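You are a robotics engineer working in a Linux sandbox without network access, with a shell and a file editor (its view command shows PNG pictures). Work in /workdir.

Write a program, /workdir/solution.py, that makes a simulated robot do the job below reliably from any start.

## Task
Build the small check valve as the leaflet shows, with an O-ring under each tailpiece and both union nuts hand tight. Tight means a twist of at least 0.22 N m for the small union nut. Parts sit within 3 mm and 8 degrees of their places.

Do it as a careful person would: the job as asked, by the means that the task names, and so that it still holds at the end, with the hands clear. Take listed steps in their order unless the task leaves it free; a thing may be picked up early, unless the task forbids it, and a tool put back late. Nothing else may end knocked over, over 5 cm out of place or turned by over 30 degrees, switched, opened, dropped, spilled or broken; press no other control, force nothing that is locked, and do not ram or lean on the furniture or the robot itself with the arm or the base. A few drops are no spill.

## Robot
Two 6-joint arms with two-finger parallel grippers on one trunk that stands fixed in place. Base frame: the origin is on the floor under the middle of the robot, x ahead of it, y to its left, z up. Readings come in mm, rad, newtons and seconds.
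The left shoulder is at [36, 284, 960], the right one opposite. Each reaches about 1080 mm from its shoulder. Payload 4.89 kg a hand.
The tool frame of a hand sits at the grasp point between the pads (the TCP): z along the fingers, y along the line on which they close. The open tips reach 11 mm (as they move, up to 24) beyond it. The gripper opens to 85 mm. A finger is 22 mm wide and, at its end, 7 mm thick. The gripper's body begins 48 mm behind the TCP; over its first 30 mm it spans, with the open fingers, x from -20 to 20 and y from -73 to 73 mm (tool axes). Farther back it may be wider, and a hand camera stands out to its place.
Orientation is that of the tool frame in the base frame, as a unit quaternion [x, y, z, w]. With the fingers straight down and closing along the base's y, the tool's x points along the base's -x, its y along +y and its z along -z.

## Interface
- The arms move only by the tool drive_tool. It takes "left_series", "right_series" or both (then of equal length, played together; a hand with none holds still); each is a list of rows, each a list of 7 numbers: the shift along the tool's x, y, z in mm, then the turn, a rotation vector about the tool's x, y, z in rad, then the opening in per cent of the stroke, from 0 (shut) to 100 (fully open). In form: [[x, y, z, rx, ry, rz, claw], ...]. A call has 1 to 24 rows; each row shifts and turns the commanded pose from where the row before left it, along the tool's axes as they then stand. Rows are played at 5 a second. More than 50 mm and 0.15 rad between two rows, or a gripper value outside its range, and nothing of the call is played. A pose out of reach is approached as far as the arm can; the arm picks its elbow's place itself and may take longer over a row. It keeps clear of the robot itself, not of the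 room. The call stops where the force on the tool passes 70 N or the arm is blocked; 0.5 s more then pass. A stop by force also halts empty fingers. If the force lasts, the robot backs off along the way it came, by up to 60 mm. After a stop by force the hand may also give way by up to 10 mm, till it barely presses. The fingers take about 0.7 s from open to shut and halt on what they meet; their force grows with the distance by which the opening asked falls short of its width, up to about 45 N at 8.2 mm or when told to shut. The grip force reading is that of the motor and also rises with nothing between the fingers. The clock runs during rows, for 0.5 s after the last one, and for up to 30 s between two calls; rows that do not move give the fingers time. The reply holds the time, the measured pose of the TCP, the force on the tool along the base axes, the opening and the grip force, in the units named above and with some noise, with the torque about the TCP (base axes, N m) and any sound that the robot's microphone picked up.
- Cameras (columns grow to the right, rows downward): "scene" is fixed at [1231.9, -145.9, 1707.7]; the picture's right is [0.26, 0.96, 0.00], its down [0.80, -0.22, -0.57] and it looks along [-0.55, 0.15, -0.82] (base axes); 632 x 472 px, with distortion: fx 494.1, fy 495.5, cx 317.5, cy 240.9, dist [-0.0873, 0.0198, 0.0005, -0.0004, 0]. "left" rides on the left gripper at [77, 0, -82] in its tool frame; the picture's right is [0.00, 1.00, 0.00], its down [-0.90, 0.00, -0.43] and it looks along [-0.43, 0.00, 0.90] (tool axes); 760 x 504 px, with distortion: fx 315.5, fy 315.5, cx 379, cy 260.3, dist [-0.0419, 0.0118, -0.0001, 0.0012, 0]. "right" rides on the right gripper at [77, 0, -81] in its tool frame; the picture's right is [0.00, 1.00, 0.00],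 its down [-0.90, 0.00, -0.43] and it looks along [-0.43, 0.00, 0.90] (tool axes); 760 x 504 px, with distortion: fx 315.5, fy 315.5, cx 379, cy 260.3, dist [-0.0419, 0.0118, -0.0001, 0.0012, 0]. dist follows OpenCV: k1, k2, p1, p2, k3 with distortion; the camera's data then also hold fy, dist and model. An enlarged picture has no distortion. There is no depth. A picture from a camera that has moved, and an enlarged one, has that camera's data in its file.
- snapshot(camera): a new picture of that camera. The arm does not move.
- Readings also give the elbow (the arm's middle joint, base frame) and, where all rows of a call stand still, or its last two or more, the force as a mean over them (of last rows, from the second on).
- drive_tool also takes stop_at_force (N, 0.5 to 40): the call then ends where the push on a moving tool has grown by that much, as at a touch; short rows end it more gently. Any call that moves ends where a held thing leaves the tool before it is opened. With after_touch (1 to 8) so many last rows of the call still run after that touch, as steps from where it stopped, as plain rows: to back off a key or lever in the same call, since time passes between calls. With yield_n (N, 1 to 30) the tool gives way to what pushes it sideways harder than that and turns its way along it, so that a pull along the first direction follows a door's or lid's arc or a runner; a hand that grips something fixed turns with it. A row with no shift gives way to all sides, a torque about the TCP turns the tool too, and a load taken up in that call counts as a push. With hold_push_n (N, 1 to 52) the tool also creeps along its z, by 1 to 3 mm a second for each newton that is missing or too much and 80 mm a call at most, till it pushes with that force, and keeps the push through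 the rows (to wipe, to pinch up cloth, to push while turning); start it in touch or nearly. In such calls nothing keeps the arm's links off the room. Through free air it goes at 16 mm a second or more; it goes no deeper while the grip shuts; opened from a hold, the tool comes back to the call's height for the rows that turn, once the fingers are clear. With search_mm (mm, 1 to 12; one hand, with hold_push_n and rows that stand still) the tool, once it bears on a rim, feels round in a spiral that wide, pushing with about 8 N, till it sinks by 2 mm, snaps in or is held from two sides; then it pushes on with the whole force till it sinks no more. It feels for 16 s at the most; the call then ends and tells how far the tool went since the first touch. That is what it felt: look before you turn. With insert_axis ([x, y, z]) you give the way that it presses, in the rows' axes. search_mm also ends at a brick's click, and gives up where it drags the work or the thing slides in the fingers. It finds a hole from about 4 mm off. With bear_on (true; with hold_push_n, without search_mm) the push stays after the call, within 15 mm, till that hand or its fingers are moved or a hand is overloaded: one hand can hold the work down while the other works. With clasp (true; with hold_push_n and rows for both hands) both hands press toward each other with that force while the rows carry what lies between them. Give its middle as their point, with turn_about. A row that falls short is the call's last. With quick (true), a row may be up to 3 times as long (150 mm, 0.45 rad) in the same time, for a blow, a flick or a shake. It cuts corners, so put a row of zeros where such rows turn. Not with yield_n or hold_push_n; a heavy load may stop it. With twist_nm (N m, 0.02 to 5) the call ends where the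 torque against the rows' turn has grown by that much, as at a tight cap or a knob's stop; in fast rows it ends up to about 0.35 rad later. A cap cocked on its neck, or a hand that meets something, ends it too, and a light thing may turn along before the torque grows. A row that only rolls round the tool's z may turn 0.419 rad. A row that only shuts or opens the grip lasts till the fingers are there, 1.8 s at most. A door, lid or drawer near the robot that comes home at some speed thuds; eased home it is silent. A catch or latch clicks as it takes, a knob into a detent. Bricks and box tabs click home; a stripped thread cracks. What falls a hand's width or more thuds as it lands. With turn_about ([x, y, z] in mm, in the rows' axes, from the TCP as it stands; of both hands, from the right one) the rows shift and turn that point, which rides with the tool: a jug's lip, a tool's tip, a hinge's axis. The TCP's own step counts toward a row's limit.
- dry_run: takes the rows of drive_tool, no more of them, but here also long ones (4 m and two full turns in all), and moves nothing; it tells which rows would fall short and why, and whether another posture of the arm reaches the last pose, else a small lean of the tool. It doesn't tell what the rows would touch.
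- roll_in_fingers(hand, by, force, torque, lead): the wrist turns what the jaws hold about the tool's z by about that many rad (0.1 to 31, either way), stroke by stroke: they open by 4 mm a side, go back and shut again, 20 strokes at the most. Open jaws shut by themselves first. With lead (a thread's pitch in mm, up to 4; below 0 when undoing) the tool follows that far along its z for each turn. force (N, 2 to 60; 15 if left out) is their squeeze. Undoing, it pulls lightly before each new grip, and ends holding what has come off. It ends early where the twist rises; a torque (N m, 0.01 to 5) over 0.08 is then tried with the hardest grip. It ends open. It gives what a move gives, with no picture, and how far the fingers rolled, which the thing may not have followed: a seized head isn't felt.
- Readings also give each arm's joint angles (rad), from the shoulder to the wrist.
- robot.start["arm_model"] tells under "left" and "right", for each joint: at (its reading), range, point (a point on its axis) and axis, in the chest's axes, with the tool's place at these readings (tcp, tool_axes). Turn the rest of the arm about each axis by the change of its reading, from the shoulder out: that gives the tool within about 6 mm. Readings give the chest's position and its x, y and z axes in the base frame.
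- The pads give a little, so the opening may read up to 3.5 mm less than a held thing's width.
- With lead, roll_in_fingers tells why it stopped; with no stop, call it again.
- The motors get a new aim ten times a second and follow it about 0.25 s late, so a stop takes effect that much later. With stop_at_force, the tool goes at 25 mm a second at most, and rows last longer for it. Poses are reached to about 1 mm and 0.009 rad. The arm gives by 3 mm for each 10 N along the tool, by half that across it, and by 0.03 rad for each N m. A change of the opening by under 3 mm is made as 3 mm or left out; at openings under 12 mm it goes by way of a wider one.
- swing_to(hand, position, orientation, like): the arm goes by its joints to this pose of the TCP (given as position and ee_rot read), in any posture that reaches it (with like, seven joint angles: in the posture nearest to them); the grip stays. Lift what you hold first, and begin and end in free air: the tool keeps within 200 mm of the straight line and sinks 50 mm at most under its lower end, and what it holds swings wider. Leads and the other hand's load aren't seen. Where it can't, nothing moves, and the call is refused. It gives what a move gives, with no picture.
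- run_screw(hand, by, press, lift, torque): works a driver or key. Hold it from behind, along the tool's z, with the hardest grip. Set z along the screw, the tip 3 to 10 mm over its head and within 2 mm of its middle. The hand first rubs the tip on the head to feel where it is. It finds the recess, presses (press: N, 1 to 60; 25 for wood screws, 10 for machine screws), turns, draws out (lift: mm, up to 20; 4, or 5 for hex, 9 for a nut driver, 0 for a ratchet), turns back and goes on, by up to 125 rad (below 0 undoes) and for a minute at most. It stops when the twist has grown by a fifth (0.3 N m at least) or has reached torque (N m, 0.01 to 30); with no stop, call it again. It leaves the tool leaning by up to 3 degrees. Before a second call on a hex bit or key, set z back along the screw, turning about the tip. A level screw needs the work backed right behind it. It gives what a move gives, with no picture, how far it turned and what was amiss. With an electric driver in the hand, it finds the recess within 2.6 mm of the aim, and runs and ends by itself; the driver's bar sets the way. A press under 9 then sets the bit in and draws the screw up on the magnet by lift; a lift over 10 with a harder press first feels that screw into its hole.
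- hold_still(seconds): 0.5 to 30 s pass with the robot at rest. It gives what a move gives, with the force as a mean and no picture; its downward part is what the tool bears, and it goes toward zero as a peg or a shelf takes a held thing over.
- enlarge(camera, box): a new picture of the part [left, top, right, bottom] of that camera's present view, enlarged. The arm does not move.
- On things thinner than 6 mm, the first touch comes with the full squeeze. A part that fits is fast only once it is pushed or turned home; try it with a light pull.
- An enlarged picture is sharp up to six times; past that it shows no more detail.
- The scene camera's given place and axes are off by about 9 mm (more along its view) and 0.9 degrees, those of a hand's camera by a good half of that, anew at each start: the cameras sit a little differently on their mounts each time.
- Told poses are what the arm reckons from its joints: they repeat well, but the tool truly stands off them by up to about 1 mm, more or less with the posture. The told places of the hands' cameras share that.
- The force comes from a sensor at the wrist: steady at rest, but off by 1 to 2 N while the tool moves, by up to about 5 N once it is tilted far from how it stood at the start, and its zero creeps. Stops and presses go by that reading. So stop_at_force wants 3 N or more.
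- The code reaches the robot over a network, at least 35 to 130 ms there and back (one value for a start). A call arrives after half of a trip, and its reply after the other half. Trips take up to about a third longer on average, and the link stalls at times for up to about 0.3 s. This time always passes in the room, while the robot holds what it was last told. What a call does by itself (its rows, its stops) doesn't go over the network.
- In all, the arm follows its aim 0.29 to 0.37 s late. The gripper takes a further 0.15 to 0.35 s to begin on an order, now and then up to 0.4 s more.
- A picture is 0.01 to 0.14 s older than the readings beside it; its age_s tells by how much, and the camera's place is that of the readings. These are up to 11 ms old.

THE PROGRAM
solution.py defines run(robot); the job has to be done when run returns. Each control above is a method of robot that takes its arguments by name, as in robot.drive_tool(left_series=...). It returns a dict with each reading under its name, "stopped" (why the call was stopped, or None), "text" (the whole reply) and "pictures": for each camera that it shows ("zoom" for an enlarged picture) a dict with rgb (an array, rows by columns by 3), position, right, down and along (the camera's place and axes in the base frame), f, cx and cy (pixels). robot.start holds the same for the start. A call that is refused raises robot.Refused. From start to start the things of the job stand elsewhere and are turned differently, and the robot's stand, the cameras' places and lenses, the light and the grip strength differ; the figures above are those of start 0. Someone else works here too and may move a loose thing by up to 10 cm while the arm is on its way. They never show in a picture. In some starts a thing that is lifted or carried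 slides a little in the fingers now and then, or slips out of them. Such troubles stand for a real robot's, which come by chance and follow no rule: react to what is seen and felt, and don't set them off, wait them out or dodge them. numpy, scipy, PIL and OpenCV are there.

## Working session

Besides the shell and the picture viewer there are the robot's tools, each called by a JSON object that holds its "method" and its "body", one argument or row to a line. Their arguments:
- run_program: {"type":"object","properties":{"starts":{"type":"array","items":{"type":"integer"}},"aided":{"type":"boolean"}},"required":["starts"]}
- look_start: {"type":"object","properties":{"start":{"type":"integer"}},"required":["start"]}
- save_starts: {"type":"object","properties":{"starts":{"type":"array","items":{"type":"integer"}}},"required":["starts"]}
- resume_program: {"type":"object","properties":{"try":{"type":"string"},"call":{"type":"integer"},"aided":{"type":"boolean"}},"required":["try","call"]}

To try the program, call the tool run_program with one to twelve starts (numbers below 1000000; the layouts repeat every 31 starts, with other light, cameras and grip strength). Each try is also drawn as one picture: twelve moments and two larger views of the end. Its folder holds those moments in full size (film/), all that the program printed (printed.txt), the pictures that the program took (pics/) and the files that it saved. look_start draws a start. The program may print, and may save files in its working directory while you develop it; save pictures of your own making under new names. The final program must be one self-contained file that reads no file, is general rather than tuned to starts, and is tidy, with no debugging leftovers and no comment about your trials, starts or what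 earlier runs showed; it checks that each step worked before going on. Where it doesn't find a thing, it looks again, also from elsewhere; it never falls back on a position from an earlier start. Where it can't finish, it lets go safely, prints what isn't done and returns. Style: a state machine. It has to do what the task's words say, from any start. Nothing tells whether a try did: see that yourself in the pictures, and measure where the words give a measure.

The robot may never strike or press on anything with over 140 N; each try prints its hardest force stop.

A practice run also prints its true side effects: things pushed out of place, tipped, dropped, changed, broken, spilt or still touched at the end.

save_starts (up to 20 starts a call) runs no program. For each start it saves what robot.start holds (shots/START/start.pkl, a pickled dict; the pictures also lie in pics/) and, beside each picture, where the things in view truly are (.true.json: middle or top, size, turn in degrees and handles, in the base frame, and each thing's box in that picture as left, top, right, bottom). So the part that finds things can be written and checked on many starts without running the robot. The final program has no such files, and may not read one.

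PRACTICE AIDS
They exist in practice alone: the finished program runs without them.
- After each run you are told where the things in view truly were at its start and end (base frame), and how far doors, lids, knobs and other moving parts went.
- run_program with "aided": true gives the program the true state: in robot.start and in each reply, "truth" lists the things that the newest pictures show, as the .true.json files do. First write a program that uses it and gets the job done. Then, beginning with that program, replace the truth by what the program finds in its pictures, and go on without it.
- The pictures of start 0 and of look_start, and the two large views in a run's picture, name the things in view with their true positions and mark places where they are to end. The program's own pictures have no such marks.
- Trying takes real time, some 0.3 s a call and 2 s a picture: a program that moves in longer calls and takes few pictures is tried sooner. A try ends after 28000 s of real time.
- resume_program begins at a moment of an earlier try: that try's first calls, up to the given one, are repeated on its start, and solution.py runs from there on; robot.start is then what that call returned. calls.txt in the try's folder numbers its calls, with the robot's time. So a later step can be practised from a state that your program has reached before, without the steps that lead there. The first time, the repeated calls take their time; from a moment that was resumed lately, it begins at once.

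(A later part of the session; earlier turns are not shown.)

```bash
cd /workdir; cat dev/p5_*.py dev/p6_*.py
```

```text
# ---------------------------------------------------------------- the survey: finding everything in wide pictures

def refine_board(board, views):
    """Draws the outline of the mat, and then the far edges of the board too, onto those of the pictures."""
    def rectangle(half, height):
        corners = np.c_[half * ((1, 1), (-1, 1), (-1, -1), (1, -1), (1, 1)), np.full(5, height)]
        sides = list(itertools.pairwise(corners))
        return (np.concatenate([np.linspace(a, b, 32)[1:-1] for a, b in sides]),
                np.repeat([unit(b - a) for a, b in sides], 30, 0))

    def moved(x):
        return Pose(board.p + x[:3], rot(UP * x[3] / 200) @ board.R)

    mat, plywood = (*rectangle(MAT_HALF, MAT_THICKNESS), darkness), (*rectangle(BOARD_HALF, 0), warmth)
    for reach, outlines in ((16, [mat]), (8, [mat]), (5, [mat, plywood]), (3, [mat, plywood]), (2, [mat, plywood])):
        slopes, misses = [], []
        for view, (points, ways, tint) in itertools.product(views, outlines):
            far = ((points - board.local(view.camera.p)) * np.cross(ways, UP)).sum(1) > 0
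            used = view.shows(board.at(points)) & (far | (tint is darkness))
            if used.any():
                pixels = view.project(board.at(points[used]))
                normals = unit(view.project(board.at((points + ways)[used])) - pixels)[:, ::-1] * (-1, 1)
                misses.append(view.nearest_edges(pixels, normals, reach, tint)[0])
                shifts = [view.project(moved(x).at(points[used])) - pixels for x in np.eye(4)]
                swell = np.tile([tint is darkness, tint is warmth], (len(pixels), 1))
                slopes.append(np.c_[(np.array(shifts) * normals).sum(2).T, swell])
        slopes, misses = np.concatenate(slopes), np.concatenate(misses)
        board = moved(least_squares(lambda x: slopes @ x - misses, np.zeros(6), loss="cauchy", f_scale=reach / 4).x)
    return board


class Sheet:
    """A picture laid flat on a level grid over the work place. Places are in the board's frame."""
    CELL, LEVEL, TILE = 1.5, 10.0, 40
    LOW, COUNT = vec(-450, -270), (640, 440)

    def __init__(self, view, board):
        points = board.at(self.places(np.dstack(np.meshgrid(*map(np.arange, self.COUNT))), self.LEVEL))
        self.eye = board.local(view.camera.p)
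        shown = cv2.erode(view.shows(points[2::4, 2::4]).astype(np.float32), np.ones((3, 3)))
        self.shown = cv2.resize(shown, self.COUNT)
        self.image = view.colours(view.project(points))
        self._maps = {}

    @classmethod
    def places(cls, cells, heights):
        return np.concatenate([cls.LOW + cls.CELL * cells, np.broadcast_to(heights, cells.shape[:-1])[..., None]], -1)

    def cells(self, points):
        """Where the points show on the sheet, as column + j * row."""
        flat = self.eye + (points - self.eye) * (self.LEVEL - self.eye[2]) / (points[..., 2:] - self.eye[2])
        return (flat[..., :2] - self.LOW) @ (1, 1j) / self.CELL

    def edges(self, tint):
        """Edge directions as complex numbers, as long as the edge is clear; doubled angles without a tint."""
        if tint not in self._maps:
            image = tint(self.image) if tint else self.image
            slopes = (cv2.Sobel(image, -1, 1, 0) + 1j * cv2.Sobel(image, -1, 0, 1)) / 8
            ways = -slopes if tint else (slopes ** 2).sum(2)
            ways *= self.shown / (abs(ways) + (6 if tint else 16))
            real, imaginary = (cv2.GaussianBlur(part.astype(np.float32), (0, 0), 0.6) for part in (ways.real, ways.imag))
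            self._maps[tint] = (real + 1j * imaginary).astype(np.complex64)
        return self._maps[tint]

    def raised(self, image, height, back=False):
        """An image on this sheet as it lies on the grid at another height, or the other way round."""
        origin, step = self.cells(self.places(vec((0, 0), (1, 1)), height))
        scale, origin = (step - origin).real, origin * image.shape[1] / self.COUNT[0]
        flags = cv2.INTER_LINEAR | (0 if back else cv2.WARP_INVERSE_MAP)
        return cv2.warpAffine(image, vec((scale, 0, origin.real), (0, scale, origin.imag)), image.shape[1::-1], flags=flags)

    def coloured(self, colour):
        if colour not in self._maps:
            self._maps[colour] = has_colour(self.image, colour) * self.shown
        return self._maps[colour]

    def agreement(self, shape, pose, steps):
        """Whether the part shows, and how well edges and colour agree with it, for a square of shifts by whole cells."""
        def gather(image, spots):
            columns, rows = (np.clip(np.round(each).astype(int) - steps // 2, 0, count - steps)
                             for each, count in zip((spots.real, spots.imag), self.COUNT))
            return sliding_window_view(image, (steps, steps))[rows, columns]

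        points, ways, outs = shape.sketch(pose.local(self.eye))
        cells, along, inside = self.cells(pose.at([points, points + 0.1 * ways, points - 1.5 * unit(outs)]))
        shown = gather(self.shown, cells[::5]).mean(0)
        if not shown.any():
            return np.zeros((3, steps, steps))
        normals = 1j * (along - cells) / abs(along - cells)
        normals = normals * np.sign((normals.conj() * (cells - inside)).real) if shape.tint else normals ** 2
        edges = np.einsum("i,ijk", normals.conj().astype(np.complex64), gather(self.edges(shape.tint), cells)).real
        colour = gather(self.coloured(shape.colour), inside[::3]).mean(0)
        if shape.clear:
            outside = cells + 3 * normals
            colour = np.maximum(colour - gather(self.coloured(shape.colour), outside[::3]).mean(0), 0)
        return shown, edges / len(points), colour


def relief(groups):
    """Points of the edges on which both hands' sheets agree, and agree better than elsewhere on their sight lines."""
    sheets, heights, volume = sum(groups, []), np.arange(-12, 135, 3.0), []
    layers = {sheet: np.dstack([sheet.edges(darkness).real, sheet.edges(darkness).imag, sheet.shown]) for sheet in sheets}
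    for height in heights:
        left, right = (sum(sheet.raised(layers[sheet], height) for sheet in group) for group in groups)
        pairs = left * right
        agreement = (pairs[..., 0] + pairs[..., 1]) / np.maximum(pairs[..., 2], 3)
        volume.append(cv2.GaussianBlur(agreement, (0, 0), 2)[::2, ::2] - height / 3000)
    votes = np.zeros_like(volume)
    for sheet in sheets:
        best = np.max([sheet.raised(layer, height, back=True) for layer, height in zip(volume, heights)], 0)
        votes += [layer > 0.93 * sheet.raised(best, height) for layer, height in zip(volume, heights)]
    levels, rows, columns = np.nonzero((votes >= len(sheets) - 1) & (np.array(volume) > 0.08))
    return Sheet.places(2 * np.c_[columns, rows], heights[levels])


def leaning(angle, count):
    return [np.cos(angle) * UP + np.sin(angle) * heading(2 * np.pi * k / count) for k in range(count)]


class Survey:
    """Wide pictures of the work place from both hands, and the search for parts in them."""

    def __init__(self, bench, groups):
        boards = [refine_board(bench.board, group) for group in groups]
        between = boards[0].toward(boards[1], 0.5)
        self.bench, bench.board = bench, between.shifted(UP * (bench.board.p[2] - between.p[2]))
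        sheets = [[Sheet(view, board) for view in group] for group, board in zip(groups, boards)]
        self.sheets, self.relief = sum(sheets, []), relief(sheets)
        self.relief = self.relief[(abs(self.relief[:, :2] - (30, 50)) < (420, 250)).all(1)]
        self.rise = bench.board.p[2] + self.relief[:, 2] - bench.floor(bench.board.at(self.relief), 4)

    def clutter(self):
        """Points of what stands up from the floor. Stray ones are left out, the more strictly on the board's side."""
        points = self.relief[self.rise > 8]
        neighbours = KDTree(points).query_ball_point(points, 20, return_length=True)
        return self.bench.board.at(points[neighbours >= np.where(points[:, 1] > BOARD_HALF[1] + 5, 10, 60)])

    def merit(self, shape, pose, steps):
        """Moves the pose (board's frame) by up to half that many cells to where it suits best. Gives (merit, pose)."""
        shown, edges, colour = np.sum([sheet.agreement(shape, pose, steps) for sheet in self.sheets], 0)
        merits = (edges / np.maximum(shown, 2.5) + 0.15) * np.sqrt(colour / np.maximum(shown, 2.5))
        row, column = np.unravel_index(merits.argmax(), merits.shape)
        return merits.max(), pose.shifted(Sheet.CELL * vec(column - steps // 2, row - steps // 2, 0))

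    def polish(self, shape, pose):
        pose = self.merit(shape, pose, 12)[1]
        turns = vec(-5, 0, 5) * DEG if abs(pose.z[2]) < 0.5 else [0]
        return max((self.merit(shape, pose.turned(rot(UP * turn), pose.at(shape.middle)), 6) for turn in turns), key=first)

    def bonus(self, thing, pose):
        """What the purple barrel adds to the merit of a valve with white caps."""
        return 0 if thing.figure is thing.kind else self.merit(thing.shape, pose, 6)[0]

    def tiles(self, shape):
        """Middles of the squares in which this part may lie, by its colour or by edges above the floor."""
        if shape.colour in ("purple", "orange"):
            votes = sum(sheet.raised(sheet.coloured(shape.colour), 15) for sheet in self.sheets)
            spots = Sheet.places(np.argwhere(votes > 1.9)[:, ::-1], 0)
        else:
            spots = self.relief[self.rise > min(shape.height - 8, 5)]
        size = Sheet.TILE * Sheet.CELL
        squares, counts = np.unique(np.concatenate([(spots[:, :2] + shift) // size for shift in (-8, 8)]), axis=0,
                                    return_counts=True)
        middles = np.c_[(squares + 0.5) * size, 0 * counts][counts > 3]
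        return middles[(abs(middles[:, :2] - (30, 50)) < (430, 260)).all(1)]

    def candidates(self, thing, axes, count=6):
        """The best places, well apart, for the part resting with one of these axes: (merit, pose)."""
        shape, board, found, best = thing.figure.shape, self.bench.board, [], []
        for middle in self.tiles(shape):
            inside, near = (self.bench.floor(board.at(middle), margin) >= board.p[2] for margin in (-45, 45))
            floors = {-BOARD_THICKNESS: not inside, 0.5: near, STAND_HEIGHT: near and shape.height < STAND_HEIGHT}
            for axis, floor in itertools.product(axes, filter(floors.get, floors)):
                on_edge = 0.1 < abs(axis[2]) < 0.99
                if not on_edge or (near and floor < 0):
                    pose = on_axis(middle - axis * shape.middle[2], axis)
                    pose = pose.shifted(UP * (floor - pose.at(thing.hull)[:, 2].min()))
                    found.append(self.merit(shape, pose, Sheet.TILE))
        found = [self.polish(shape, pose) for _, pose in sorted(found, key=first)[-40:]]
        found = [(merit + self.bonus(thing, pose), pose) for merit, pose in found]
        for merit, pose in sorted(found, key=first, reverse=True):
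            in_sample = (abs(SAMPLE.local(pose.at(shape.middle))) < (26, 26, 96)).all()
            if not in_sample and all(norm((board * pose).at(shape.middle) - other.at(shape.middle)) > 18 for _, other in best):
                best.append((merit, board * pose))
        return best[:count]


# ---------------------------------------------------------------- the parts of the job

@dataclass(frozen=True, eq=False)
class Kind:
    """A sort of part: how it looks, how it is held and how it goes onto the valve."""
    name: str
    shape: Shape
    merit: float            # of a true sighting in the survey
    share: float            # the least share of its edges that a close look must find
    hold: float             # height on the part at which the pads take it
    depth: float            # how far the fingertips reach past that point
    width: float            # the opening at which the pads meet it
    wide: float             # the opening before and after
    shut: float = 0.0       # the opening asked for to hold it
    wall: float = 0.0       # how far off its axis it is held
    seat: float = 0.0       # height of its foot over the valve's mouth when it is in place
    entry: tuple = ()       # lowest and highest such height at which it may be let go
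    press: tuple = ()       # the opening with which it is pressed home, and the forces to try
    face: tuple = ()        # (radius, height) of a circle on it that shows its colour when it is in place
    ends: tuple = ()        # (radius, height) of the circles on its foot and on its head, the bore first

    @property
    def flat(self):
        return self.shape.height < 6

    def fills(self, opening):
        """Whether fingers that have shut to this opening can be holding the part."""
        return (self.shut or self.width - 2) - 2 < opening < 2 * self.shape.radius + 6


BODY_OUTLINE = [(10.5, 0), (19.8, 0), (19.8, 3), (21, 4.5), (21, 12.5), (19.8, 14), (19.8, 17.5, 0.9), (18.3, 17.5, 0.3),
                (18.3, 22, 0.3), (24, 22, 2), (24, 82, 2), (18.3, 82, 0.3), (18.3, 86.5, 0.3), (19.8, 86.5, 0.9),
                (19.8, 90), (21, 91.5), (21, 99.5), (19.8, 101), (19.8, 104), (15.6, 104), (15.6, 21, 0.3),
                (14.4, 21, 0.3), (14.4, 22), (10.5, 22)]
INLET, OUTLET = ([bore, (16.05, 0), (19.83, 0), (20.27, -0.6)] for bore in ((15.67, -0.65), (10.5, 0)))
INLET_UP = Kind("body", Shape("purple", BODY_OUTLINE, tint=purpleness, clear=True),
                merit=0.45, share=0.2, hold=70, depth=12, width=48.6, wide=64, ends=(OUTLET, INLET))
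OUTLET_UP = replace(INLET_UP, ends=(INLET, OUTLET),
                    shape=Shape("purple", [(r, 104 - z, *fillet) for r, z, *fillet in BODY_OUTLINE[::-1]], tint=purpleness,
                                clear=True))
CAGE = Kind("cage", Shape("grey", band(10.45, 13.92, 0, 5.5), band(6.95, 13.92, 24, 27), band(12.05, 13.92, 45, 50)),
            merit=0.58, share=0.4, hold=44, depth=6, width=28, wide=42, seat=-82, entry=(-35, -20),
            face=(13, 50), ends=([(10.45, 0), (13.92, 0)], [(12.05, 0), (13.92, 0)]))
BALL = Kind("ball", Shape("orange", [(0, 0), (11.5, 0, 11.5), (11.5, 23, 11.5), (0, 23)], tint=redness, sphere=True),
            merit=0.72, share=0.5, hold=11.5, depth=3.5, width=23, wide=38, seat=-57.3, entry=(-6.5, 8),
            face=(4, 22.3))
SEAL = Kind("seat seal", Shape("black", band(9.46, 13.92, 0, 5.3, 1.3), tint=darkness),
            merit=0.82, share=0.5, hold=2.65, depth=2.15, width=27.8, wide=38, shut=23.5, seat=-32, entry=(-2, 2),
            face=(11.7, 5.3))
CARRIER = Kind("carrier", Shape("white", [(10.55, 0), (14.3, 0), (15.22, 1.3), (15.22, 26.85), (10.55, 26.85)]),
               merit=0.93, share=0.55, hold=22, depth=6, width=30.5, wide=44, seat=-26.6, entry=(-14, -7),
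               face=(13, 26.85), press=(0, (25, 38, 50)))
O_RING = Kind("O-ring", Shape("black", band(16.7, 19.32, 0, 2.62, 1.31), tint=darkness),
              merit=0.74, share=0.5, hold=1.31, depth=2.6, width=5.5, wide=12, wall=16, seat=-1.5, entry=(0.5, 5),
              face=(18, 1.5), press=(28, (15, 25, 36)))
TAILPIECE = Kind("tailpiece", Shape("white", [(10.5, 0), (20, 0), (20, 4.7), (17, 4.7), (17, 27), (13.9, 27), (13.5, 7),
                                              (10.5, 7)]),
                 merit=0.77, share=0.55, hold=17, depth=7, width=34.6, wide=52, seat=0, entry=(-3, 3),
                 face=(18.6, 4.7))
NUT = Kind("union nut", Shape("white", [(22, 0), (25, 0), (25, 24, 2.4), (17.95, 24), (17.95, 19.2), (22, 19.2)]),
           merit=0.8, share=0.55, hold=13, depth=8, width=51.8, wide=64, seat=-3.7, entry=(-7, -1.5),
           face=(21, 24))
INSIDE, CAPS = [CAGE, BALL, SEAL, CARRIER], [TAILPIECE, NUT]
LEAFLET = INSIDE + 2 * [O_RING, *CAPS]
RING_RADIUS, THREAD_LEAD, NUT_HOME, TIGHT = 18.0, 3.0, -13.7, 0.22


@dataclass(eq=False)
class Thing:
    """A part, or the valve with what is fitted to it. While it is held, its pose is in the tool's frame."""
    kind: Kind
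    pose: Pose = None
    fitted: list = field(default_factory=list)

    @property
    def shape(self):
        return self.kind.shape

    @property
    def figure(self):
        """The kind as which it shows in pictures."""
        return self.kind

    @property
    def hull(self):
        return np.concatenate([self.shape.hull] + [part.points for part in self.fitted])

    @property
    def points(self):
        return self.pose.at(self.hull)

    @property
    def middle(self):
        return self.pose.at(self.shape.middle)

    @property
    def sag(self):
        """How far below the TCP it would hang if it swung round in the fingers."""
        return norm(self.points[:, ::2]).max()

    @property
    def tilt(self):
        return angle_between(self.pose.z, UP)


@functools.cache
def assembly(body, caps):
    """The body with these caps on it, each given as (kind, height of its foot, 1 or -1 for the way it points)."""
    outlines = [[(r, height + way * z, *fillet) for r, z, *fillet in kind.shape.outlines[0][::way]]
                for kind, height, way in caps]
    return replace(body, shape=Shape("white or purple", *body.shape.outlines, *outlines), merit=1.0, share=0.36)


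class Valve(Thing):
    """The body with its parts. Its z points to the end that is being worked on, the mouth."""

    @property
    def figure(self):
        caps = [(part.kind, round(part.pose.p[2], 1), round(part.pose.z[2])) for part in self.fitted if part.kind in CAPS]
        return assembly(self.kind, tuple(caps)) if caps else self.kind

    @property
    def mouth(self):
        return self.pose.shifted(self.pose.z * self.shape.height)

    def seat(self, height):
        """The pose, in the valve's frame, of a part whose foot is that far over the mouth."""
        return on_axis((self.shape.height + height) * UP, UP)

    def cap(self):
        """The tailpiece or nut that is uppermost on the mouth, if there is one."""
        return next((part for part in reversed(self.fitted) if part.kind in CAPS and part.pose.z[2] > 0), None)

    def change_ends(self):
        flip = self.shape.flip
        self.kind, self.pose = OUTLET_UP if self.kind is INLET_UP else INLET_UP, self.pose * flip
        for part in self.fitted:
            part.pose = flip * part.pose


class Missing(Setback):
    """A part is not where it was thought to be."""

    def __init__(self, thing):
        super().__init__(f"no {thing.kind.name} is at {thing.middle.round()}")
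        self.kind, self.place = thing.kind, thing.middle


def grasps(kind):
    """Tool poses in the part's frame that take hold of it, each with its lean from the part's axis and its drawback."""
    leans = np.outer((1, -1), (8, 15, 25, 35, 45, 52, 60, 75, 90, 120, 135)).ravel()
    holds = [(1, 0), (0.55, 0), (0.55, 0.2), (1, 0.2), (1, -0.2)]
    for lean, (depth, shift) in itertools.product(np.r_[0, [] if kind.flat else leans] * DEG, holds):
        if shift and (abs(lean) < 40 * DEG or kind is BALL):
            continue
        height = (kind.hold - kind.shape.middle[2]) * np.cos(lean) + shift * kind.shape.height * abs(np.sin(lean))
        for turn in np.arange(24) * 15 * DEG:
            R = rot(UP * turn) @ rot(Y * lean) @ tool_down(0 * UP, 0).R
            point = kind.shape.middle + height * UP + R[:, 2] * (depth * kind.depth - fingertip(kind.width))
            yield abs(lean), 14 * (1 - depth) + 60 * abs(shift), Pose(point, R)
```

```bash
cd /workdir; cat dev/p7_*.py
```

```text
# ---------------------------------------------------------------- looking closely, picking up and putting down

DIRECT_LEAN = 16 * DEG


def calibrate(bench, arm):
    """Finds how the camera really sits on the hand, from several views of the O-rings. Gives the board's shift."""
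    stands = bench.board.at(RING_STANDS + STAND_HEIGHT * UP)
    middle, side, seen = stands.mean(0), 1.4 * arm.outward, []
    for azimuth, slant, distance in ((0, 25, 330), (-side, 25, 235), (0, 49, 260), (0, -8, 250), (side, 25, 235), (0, 26, 168)):
        pose = arm.aiming(middle, azimuth, slant * DEG, distance)
        if arm.chain.reach(pose) is not None:
            bench.travel(arm, pose)
            arm.rest(1)
            view = arm.look(middle, 72)
            for index, stand in enumerate(stands):
                share, ring = locate(O_RING.shape, view, on_axis(stand, UP), 14, range(-21, 22, 7), firmness=(0.003, 1e3))
                if share > 0.6:
                    seen.append((view.tool, view.camera.local(ring.p), index))

    def mount(x):
        return CAMERA_MOUNT * Pose(x[:3], rot(x[3:6] / 200))

    def misses(x):
        rings, rows = stands + x[6:].reshape(2, 3), [0.01 * x]
        for tool, sighting, index in seen:
            miss = (tool * mount(x)).local(rings[index]) - sighting
            rows.append(miss - 0.6 * unit(sighting) * (miss @ unit(sighting)))
        return np.concatenate(rows)

    best = least_squares(misses, np.zeros(12), loss="soft_l1", f_scale=0.3)
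    if len(seen) < 6 or best.fun[12:].std() > 0.4:
        raise Setback(f"the {arm.side} camera does not see the O-rings well enough")
    arm.mount = mount(best.x)
    return np.median([(tool * arm.mount).at(sighting) - stands[index] for tool, sighting, index in seen], axis=0)


def two_views(bench, arm, thing, point, radius, slant, distance, bias=0.0):
    """Enlarged pictures of the surroundings of a point on the thing, from two sides."""
    def look_from(azimuths):
        try:
            azimuth = bench.viewpoint(arm, point, azimuths, slant, distance, bias, thing)
        except NoView:
            azimuth = bench.viewpoint(arm, point, azimuths, slant, distance, bias)
        return azimuth, arm.look(point, radius)

    facing = arm.facing(point)
    way = np.sign(wrapped(arm.yaw - facing)) or 1
    taken, view = look_from(round_about(facing + way))
    others = [azimuth for azimuth in round_about(taken - 2 * way) if abs(wrapped(azimuth - taken)) > 0.6]
    return [view, look_from(others)[1]]


def inspect(bench, arm, thing):
    """Measures a loose part from near by, and makes sure of its kind and of which end is which."""
    shape = thing.figure.shape
    views = two_views(bench, arm, thing, thing.middle, shape.size / 2 + 12, 27 * DEG, 230)
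    guesses = [thing.pose]
    if 0.1 < thing.tilt < 1:
        guesses.append(thing.pose.turned(turn_onto(thing.pose.z, UP), thing.middle))
    found = [measure(shape, views, guess, 10) for guess in guesses]
    if thing.kind in (CARRIER, *CAPS) or (thing.figure is not thing.kind and thing.tilt > 1):
        share, pose = measure(shape, views, max(found, key=first)[1] * shape.flip, 3)
        found.append((share + 0.08 * round(pose.z[2]), pose))
    share, pose = max(found, key=first)
    if share < thing.figure.share:
        raise Missing(thing)
    thing.pose = pose
    if thing.fitted and thing.tilt > 1:
        turn_to_ball(thing, views)
    bench.add(thing)
    if thing.kind.ends and not thing.fitted:
        tell_ends(bench, arm, thing)


def turn_to_ball(valve, views):
    """Turns the pose of a lying valve round if its ball, which stays on the inlet's side, shows on the other."""
    if len({part.kind for part in valve.fitted}) > 1 and norm(valve.figure.shape.middle - valve.shape.middle) < 3:
        inward = np.arange(3, 18)[:, None] * valve.pose.z * (1 if valve.kind is INLET_UP else -1)
        here, there = (sum(redness(view.colours(view.project(valve.middle + side))).sum() for view in views)
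                       for side in (inward, -inward))
        if there > here:
            valve.pose = valve.pose * valve.shape.flip


def tell_ends(bench, arm, thing):
    """Looks into the end that shows best, and turns the pose round if that end has the other one's bore."""
    toward = 2 * UP - heading(arm.facing(thing.middle))
    ends = thing.pose * Pose(0 * UP, thing.shape.flip.R), thing.pose.shifted(thing.shape.height * thing.pose.z)
    index, lying = int(ends[1].z @ toward > 0), abs(thing.pose.z[2]) < 0.5

    def face(end):
        azimuths = round_about(bearing(-end.z), count=4) if lying else round_about(arm.yaw)
        bench.viewpoint(arm, end.p, azimuths, (40 if lying else 20) * DEG, 210, target=thing)
        return end

    try:
        end = face(ends[index])
    except NoView:
        if not lying:
            raise
        index = 1 - index
        end = face(ends[index])
    view = arm.look(end.p, 28)
    merits = [find_circles([view], circles[:1], end, 3)[0] for circles in thing.kind.ends]
    if max(merits) < 0.5:
        raise Missing(thing)
    if np.argmax(merits) != index:
        thing.pose = thing.pose * thing.shape.flip


def shows_colour(kind, views, pose):
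    """The share of the part's upper face that has its colour, if it lay at this pose."""
    radius, height = kind.face
    points = pose.at(np.array([radius * heading(turn) + height * UP for turn in np.arange(48) * np.pi / 24]))
    colours = np.concatenate([view.colours(view.project(points))[view.shows(points)] for view in views])
    right = has_colour(colours, kind.shape.colour)
    if kind.shape.colour in ("grey", "black"):
        right &= (purpleness(colours) < 35) & ~has_colour(colours, "orange")
    return right.sum() / max(len(right), 12)


def find_at_seat(kind, views, seat):
    """Looks for the part at and about its seat. Gives its pose, or None, and whether that is in place.

    What goes inside may still hang high or aslant: the carrier only comes flush once all under it is home.
    """
    if kind is O_RING and shows_colour(kind, views, seat) > 0.8:
        return seat, True
    shape, best = kind.shape, (0, None)
    heights, rise, tilt = ((0, 8, 16), 19, 28 * DEG) if kind in INSIDE else ((0, -5, -10), 3, 8 * DEG)
    guesses = [seat.shifted(height * UP) for height in heights]
    guesses += [seat.shifted(2 * UP).turned(turn_onto(UP, axis), seat.p) for axis in leaning(18 * DEG, 8)]
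    for share, pose in (measure(shape, views, guess, 6) for guess in guesses):
        if share > 0.75 * kind.share and shows_colour(kind, views, pose) > 0.6:
            miss = pose.at(shape.middle) - seat.at(shape.middle)
            if kind is not O_RING and norm(miss[:2]) < 3 and miss[2] < rise and angle_between(pose.z, UP) < tilt:
                return pose, True
            best = max(best, (share, pose), key=first)
    return best[1], False


def stand_off(tool, thing, width):
    """How far back from its hold the hand is well clear of the part."""
    return fingertip(width) - tool.local(thing.points)[:, 2].min() + 22


def upright_frame(bench, thing):
    """The part's frame, turned about its axis to line up with the board or, if the part leans, with the slope."""
    return Pose(thing.pose.p, axes_from(thing.pose.z, bench.board.R[:, 0] if abs(thing.pose.z[2]) > 0.998 else UP))


def plan_pinch(bench, arm, ring):
    """The best hold on a ring's wall. Where the wall stands free, a leaning hand reaches farther past it."""
    kind, frame, tip = ring.kind, upright_frame(bench, ring), fingertip(ring.kind.wide)
    obstacles, under = dots(bench.points([ring])), np.r_[bench.points([ring]), bench.ledges()]
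    facing, options = heading(arm.facing(ring.middle)), []
    for step, lean in itertools.product(range(24), vec(0, 10, -10, 20, -20) * DEG):
        R = frame.R @ rot(UP * step * 15 * DEG) @ rot(X * np.pi * (frame.z[2] > 0))
        tool = Pose(ring.middle + kind.wall * R[:, 1], R @ rot(X * lean))
        tool = tool.shifted(-tip * tool.z)
        x, y, z = tool.local(under).T
        swept = (abs(x) < 12.5) & (abs(y) < kind.wide / 2 + 7)
        depth = min(kind.depth, (z[swept] - tip).min(initial=9), bench.hand_headroom(tool, kind.wide))
        tilt = angle_between(tool.z, -UP) / DEG
        if depth > -0.5 and tilt < 60:
            cost = 12 * (kind.depth - depth) + 0.2 * (abs(lean) / DEG + tilt) + 2 * tool.R[:, 0] @ facing + 30 * (step % 2)
            options.append((cost, abs(lean), tool.shifted(depth * tool.z)))
    for cost, lean, tool in sorted(options, key=first):
        if bench.access(arm, tool.shifted(-6 * tool.z), kind.wide, 25, obstacles) > 2:
            return cost, lean, tool
    return np.inf, None, None


def plan_grasp(bench, arm, thing):
    """The best hold that this arm can take: along the part's axis if it can, with room. Gives (cost, lean, pose)."""
    if thing.kind.wall:
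        return plan_pinch(bench, arm, thing)
    kind, frame, own, foot = thing.kind, upright_frame(bench, thing), dots(thing.points), thing.hull[:, 2].min()
    obstacles, facing, options = dots(bench.points([thing])), heading(arm.facing(thing.middle)), []
    for lean, drawback, grasp in grasps(kind):
        tool = frame * grasp
        tilt = angle_between(tool.z, -UP) / DEG
        askew = 40 * abs(tool.R[2, 1])
        lowest = min(grasp.at(hand_corners(kind.width))[:, 2].min(), grasp.at(-242 * UP)[2] - 75)
        awkward = 50 * (lowest < foot + 1 and not kind.flat) + 2 * max(0, tilt - 40)
        if tilt < 75:
            options.append((lean / DEG + drawback + awkward + askew + 2 * tool.R[:, 0] @ facing, lean, tool))
    best = (np.inf, None, None)
    for cost, lean, tool in sorted(options, key=first):
        if cost >= best[0]:
            break
        if hand_gap(tool, kind.wide, own) < 1.5 or (bench.hand_headroom(tool, kind.width) < 1.2 and not kind.flat):
            continue
        room = bench.access(arm, tool, kind.wide, stand_off(tool, thing, kind.wide), obstacles)
        if room > 2:
            best = min(best, (cost + 2.5 * max(0, 14 - room), lean, tool), key=first)
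    return best


def sight(arm, kind, guess):
    """The pose of a part between or just before the fingers, or None if it does not show there."""
    shape, slack = kind.shape, max(0, kind.shape.height / 2 - 30)
    near = guess.at(shape.middle + UP * np.clip((guess.local(arm.pose.p) - shape.middle)[2], -slack, slack))
    view = arm.look(near, min(shape.size / 2 + 8, 48))
    usual, tilts = (0.9, np.kron(vec(0.2, -0.2, 0.4, -0.4)[:, None], (X, Y))) if kind.flat else (0.5, (0.2 * Y, -0.2 * Y))
    share, pose = locate(shape, view, guess, 7)
    for tilt in (0 * Y, *tilts) if share < usual else ():
        other_share, other = locate(shape, view, guess.turned(rot(arm.pose.R @ tilt), near), 11, (-8, 0, 8))
        if other_share > share + 0.05:
            share, pose = other_share, other
    return on_axis(pose.p, pose.z) if share > usual - 0.1 else None


def measure_hold(arm):
    """Measures how the part sits in the fingers, the valve only if it is held by a cap. Tells whether it is there."""
    thing = arm.held
    if isinstance(thing, Valve):
        seen = thing.cap() and thing.pose.z[2] < -0.7 and sight(arm, thing.figure, arm.pose * thing.pose)
        if seen:
            thing.pose = arm.pose.inverse() * seen
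        return True
    squash = np.diag([1, min(1, arm.width / thing.kind.width) if thing.kind.shut else 1, 1])
    seen = sight(arm, thing.kind, arm.pose * thing.pose.turned(squash, thing.middle))
    if seen:
        thing.pose = arm.pose.inverse() * seen
    return bool(seen)


def check_hold(arm):
    """Makes sure that the part is still in the fingers, and how it sits there."""
    kind = arm.held.kind
    gripped = kind.fills(arm.width)
    if not (gripped and measure_hold(arm)):
        if kind.shut or not gripped:
            arm.held = None
        raise Setback(f"the {kind.name} does not sit properly in the fingers")


def take_hold(bench, arm, thing, shut):
    """Shuts the fingers on the part at its known place."""
    arm.grip(shut)
    if not thing.kind.fills(arm.width):
        raise Missing(thing)
    bench.things = [each for each in bench.things if each is not thing]
    arm.held, thing.pose = thing, arm.pose.inverse() * thing.pose


def hand_over(giver, taker):
    """Shuts the taker's fingers on what the giver holds, so that the giver may let go."""
    thing = giver.held
    taker.grip(0)
    if not thing.kind.fills(taker.width):
        raise Setback(f"the {taker.side} hand has no hold of the {thing.kind.name}")
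    giver.held, taker.held, thing.pose = None, thing, taker.pose.inverse() * giver.pose * thing.pose


def pick(bench, arm, thing):
    """Picks up a part that has just been measured. Gives the lean of the hold."""
    kind, shape = thing.kind, thing.figure.shape
    _, lean, tool = plan_grasp(bench, arm, thing)
    if tool is None:
        raise Setback(f"the {arm.side} hand cannot get at the {kind.name}")
    back = stand_off(tool, thing, kind.wide)
    bench.travel(arm, tool.shifted(-back * tool.z))
    arm.rest(1)
    share, seen = locate(shape, arm.look(thing.middle, shape.size / 2 + 8), thing.pose, 4, firmness=(1, 10))
    if share < 0.5 * kind.share or norm(seen.at(shape.middle) - thing.middle) > 3 + shape.size / 25:
        raise Missing(thing)
    arm.move(tool.shifted((16 - back) * tool.z), speed=60, exact=True)
    on_ledge = kind.wall and not lean and fingertip(kind.wide) - tool.local(thing.middle)[2] < 1.8
    grounded = on_ledge or (kind.flat and bench.hand_headroom(tool, kind.wide) < 2)
    deeper = 3 if grounded else 1 if kind.wall else 0
    touched = arm.feel(tool.shifted(deeper * tool.z), 10 if deeper else 20, 3 if kind.flat else 7)
    if touched and (tool.p - arm.pose.p) @ tool.z > 2.5:
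        raise Setback(f"the fingers met something on their way to the {kind.name}")
    if grounded and kind.wall:
        arm.push(15, 4)
        arm.opening = kind.shut
        arm.push(15, 7)
        arm.ease(15)
    elif touched and not kind.wall:
        arm.move(arm.pose.shifted(-0.4 * tool.z))
    take_hold(bench, arm, thing, kind.shut)
    arm.move(arm.pose.shifted(35 * UP), speed=60)
    check_hold(arm)
    return lean


def resting_places(bench, thing):
    """Flat places on the board, the roomiest and handiest first; for the valve, those on the mat."""
    local = np.mgrid[-190:191:10, -70:71:10, 0:1].reshape(3, -1).T
    on_mat = (abs(local[:, :2]) < MAT_HALF - 28).all(1)
    off_mat = (abs(local[:, :2]) > MAT_HALF + thing.shape.radius + 3).any(1)
    places, others = bench.board.at(local), bench.points([thing])
    room = (cdist(places[:, :2], others[:, :2]) - 0.4 * (others[:, 2] - bench.board.p[2])).min(1)
    left, right = (norm((places - arm.chain.base)[:, :2]) - Arm.REACH + 20 for arm in bench.arms)
    needed = left if isinstance(thing, Valve) else np.minimum(left, right)
    merit = np.minimum(room, 90) - 0.4 * (np.maximum(left, 0) + np.maximum(right, 0)) - 200 * (needed > 12)
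    merit += 100 * on_mat * isinstance(thing, Valve) - 0.02 * norm(local)
    chosen = []
    for index in np.argsort(-merit):
        if (on_mat[index] or off_mat[index]) and all(norm(places[index] - place) > 18 for place in chosen):
            chosen.append(places[index])
    return chosen[:25]


def plan_rest(bench, arm):
    """The tool's pose that stands the held part on a free place, or else lays it there."""
    thing, obstacles = arm.held, bench.obstacles(arm)
    places = resting_places(bench, thing)
    for pitches, wanted in itertools.product(((0,), (np.pi / 2, -np.pi / 2)), (12, 4)):
        for place, pitch in itertools.product(places, pitches):
            for yaw in round_about(arm.facing(place) + np.pi * (pitch > 0)):
                tool = arm.placing(0 * UP, yaw, pitch)
                tool = tool.shifted(place - tool.at(thing.middle))
                tool = tool.shifted(UP * (0.2 - bench.headroom(tool.at(thing.points))))
                if tool.z[2] > -0.2 or bench.hand_headroom(tool, arm.width) < (-8 if thing.kind in (BALL, SEAL, O_RING) else 1):
                    continue
                back = stand_off(Pose(0 * UP, np.eye(3)), thing, thing.kind.wide)
                if (sphere_gap(dots(tool.at(thing.points[::3])), obstacles) > wanted
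                        and bench.access(arm, tool, thing.kind.wide, back, obstacles) > wanted):
                    return tool
    raise Setback(f"there is no place to put the {thing.kind.name} down")


def let_go(arm):
    """Opens the fingers and draws them back off the part. Gives the part."""
    thing, arm.held = arm.held, None
    thing.pose = arm.pose * thing.pose
    arm.grip(thing.kind.wide)
    arm.move(arm.pose.shifted(-stand_off(arm.pose, thing, arm.width) * arm.pose.z), speed=80)
    return thing


def shed_ring(arm):
    """Opens the fingers. The ring may cling to the inner one, so that comes back over its place till it has slid off."""
    ring, place = arm.held, arm.pose * arm.held.pose
    gripped = ring.kind.fills(arm.width)
    arm.move(arm.pose.shifted(UP * (0.5 if gripped else 4)))
    aside = (ring.kind.wide - (arm.width if gripped else ring.kind.width)) / 2 * Y
    arm.grip(ring.kind.wide)
    arm.move(arm.pose.shifted(arm.pose.R @ aside + 2.5 * UP), speed=8, exact=True)
    for _ in range(6):
        clinging, view = arm.pose * ring.pose.shifted(-aside), arm.look(place.p, 38)
        share, seen = max((locate(ring.shape, view, guess, 6) for guess in (place, clinging)), key=first)
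        wall = seen.local(clinging.p + RING_RADIUS * unit(np.cross(np.cross(clinging.z, arm.pose.R[:, 1]), clinging.z)))
        if share < 0.7 or np.hypot(norm(wall[:2]) - RING_RADIUS, wall[2]) > 2:
            return
        arm.rest(48)


def put_down(bench, arm):
    """Sets the held part down, allowing for how it has shifted or swung round in the fingers on the way."""
    tool, planned = plan_rest(bench, arm), arm.held.pose
    above = UP * max(20, arm.held.sag + 5 - bench.headroom(tool.p[None]))
    bench.travel(arm, tool.shifted(above + 5 * UP))
    measure_hold(arm)
    R = turn_onto(arm.held.pose.z, planned.z)
    tool = tool * Pose(planned.p - R @ arm.held.pose.p, R)
    arm.move(tool.shifted(above))
    arm.feel(tool.shifted(-8 * UP), 10, 4)
    bench.add(let_go(arm))


def free_hand(bench, arm):
    """Puts down whatever the hand holds, at worst right where it is; else opens the hand and backs away."""
    if arm.held and arm.held.kind.fills(arm.width):
        arm.follow([arm.pose.shifted(35 * UP)], 60)
        try:
            put_down(bench, arm)
        except Setback:
            arm.feel(arm.pose.shifted(-400 * UP), 25, 5)
    if not arm.parked:
        arm.held = None
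        arm.grip(arm.width + 14)
        arm.follow([arm.pose.shifted(-60 * arm.pose.z)], 80)
    for _ in range(3):
        try:
            return bench.park(arm)
        except Setback:
            arm.follow([arm.pose.shifted(70 * UP)], 80)
```

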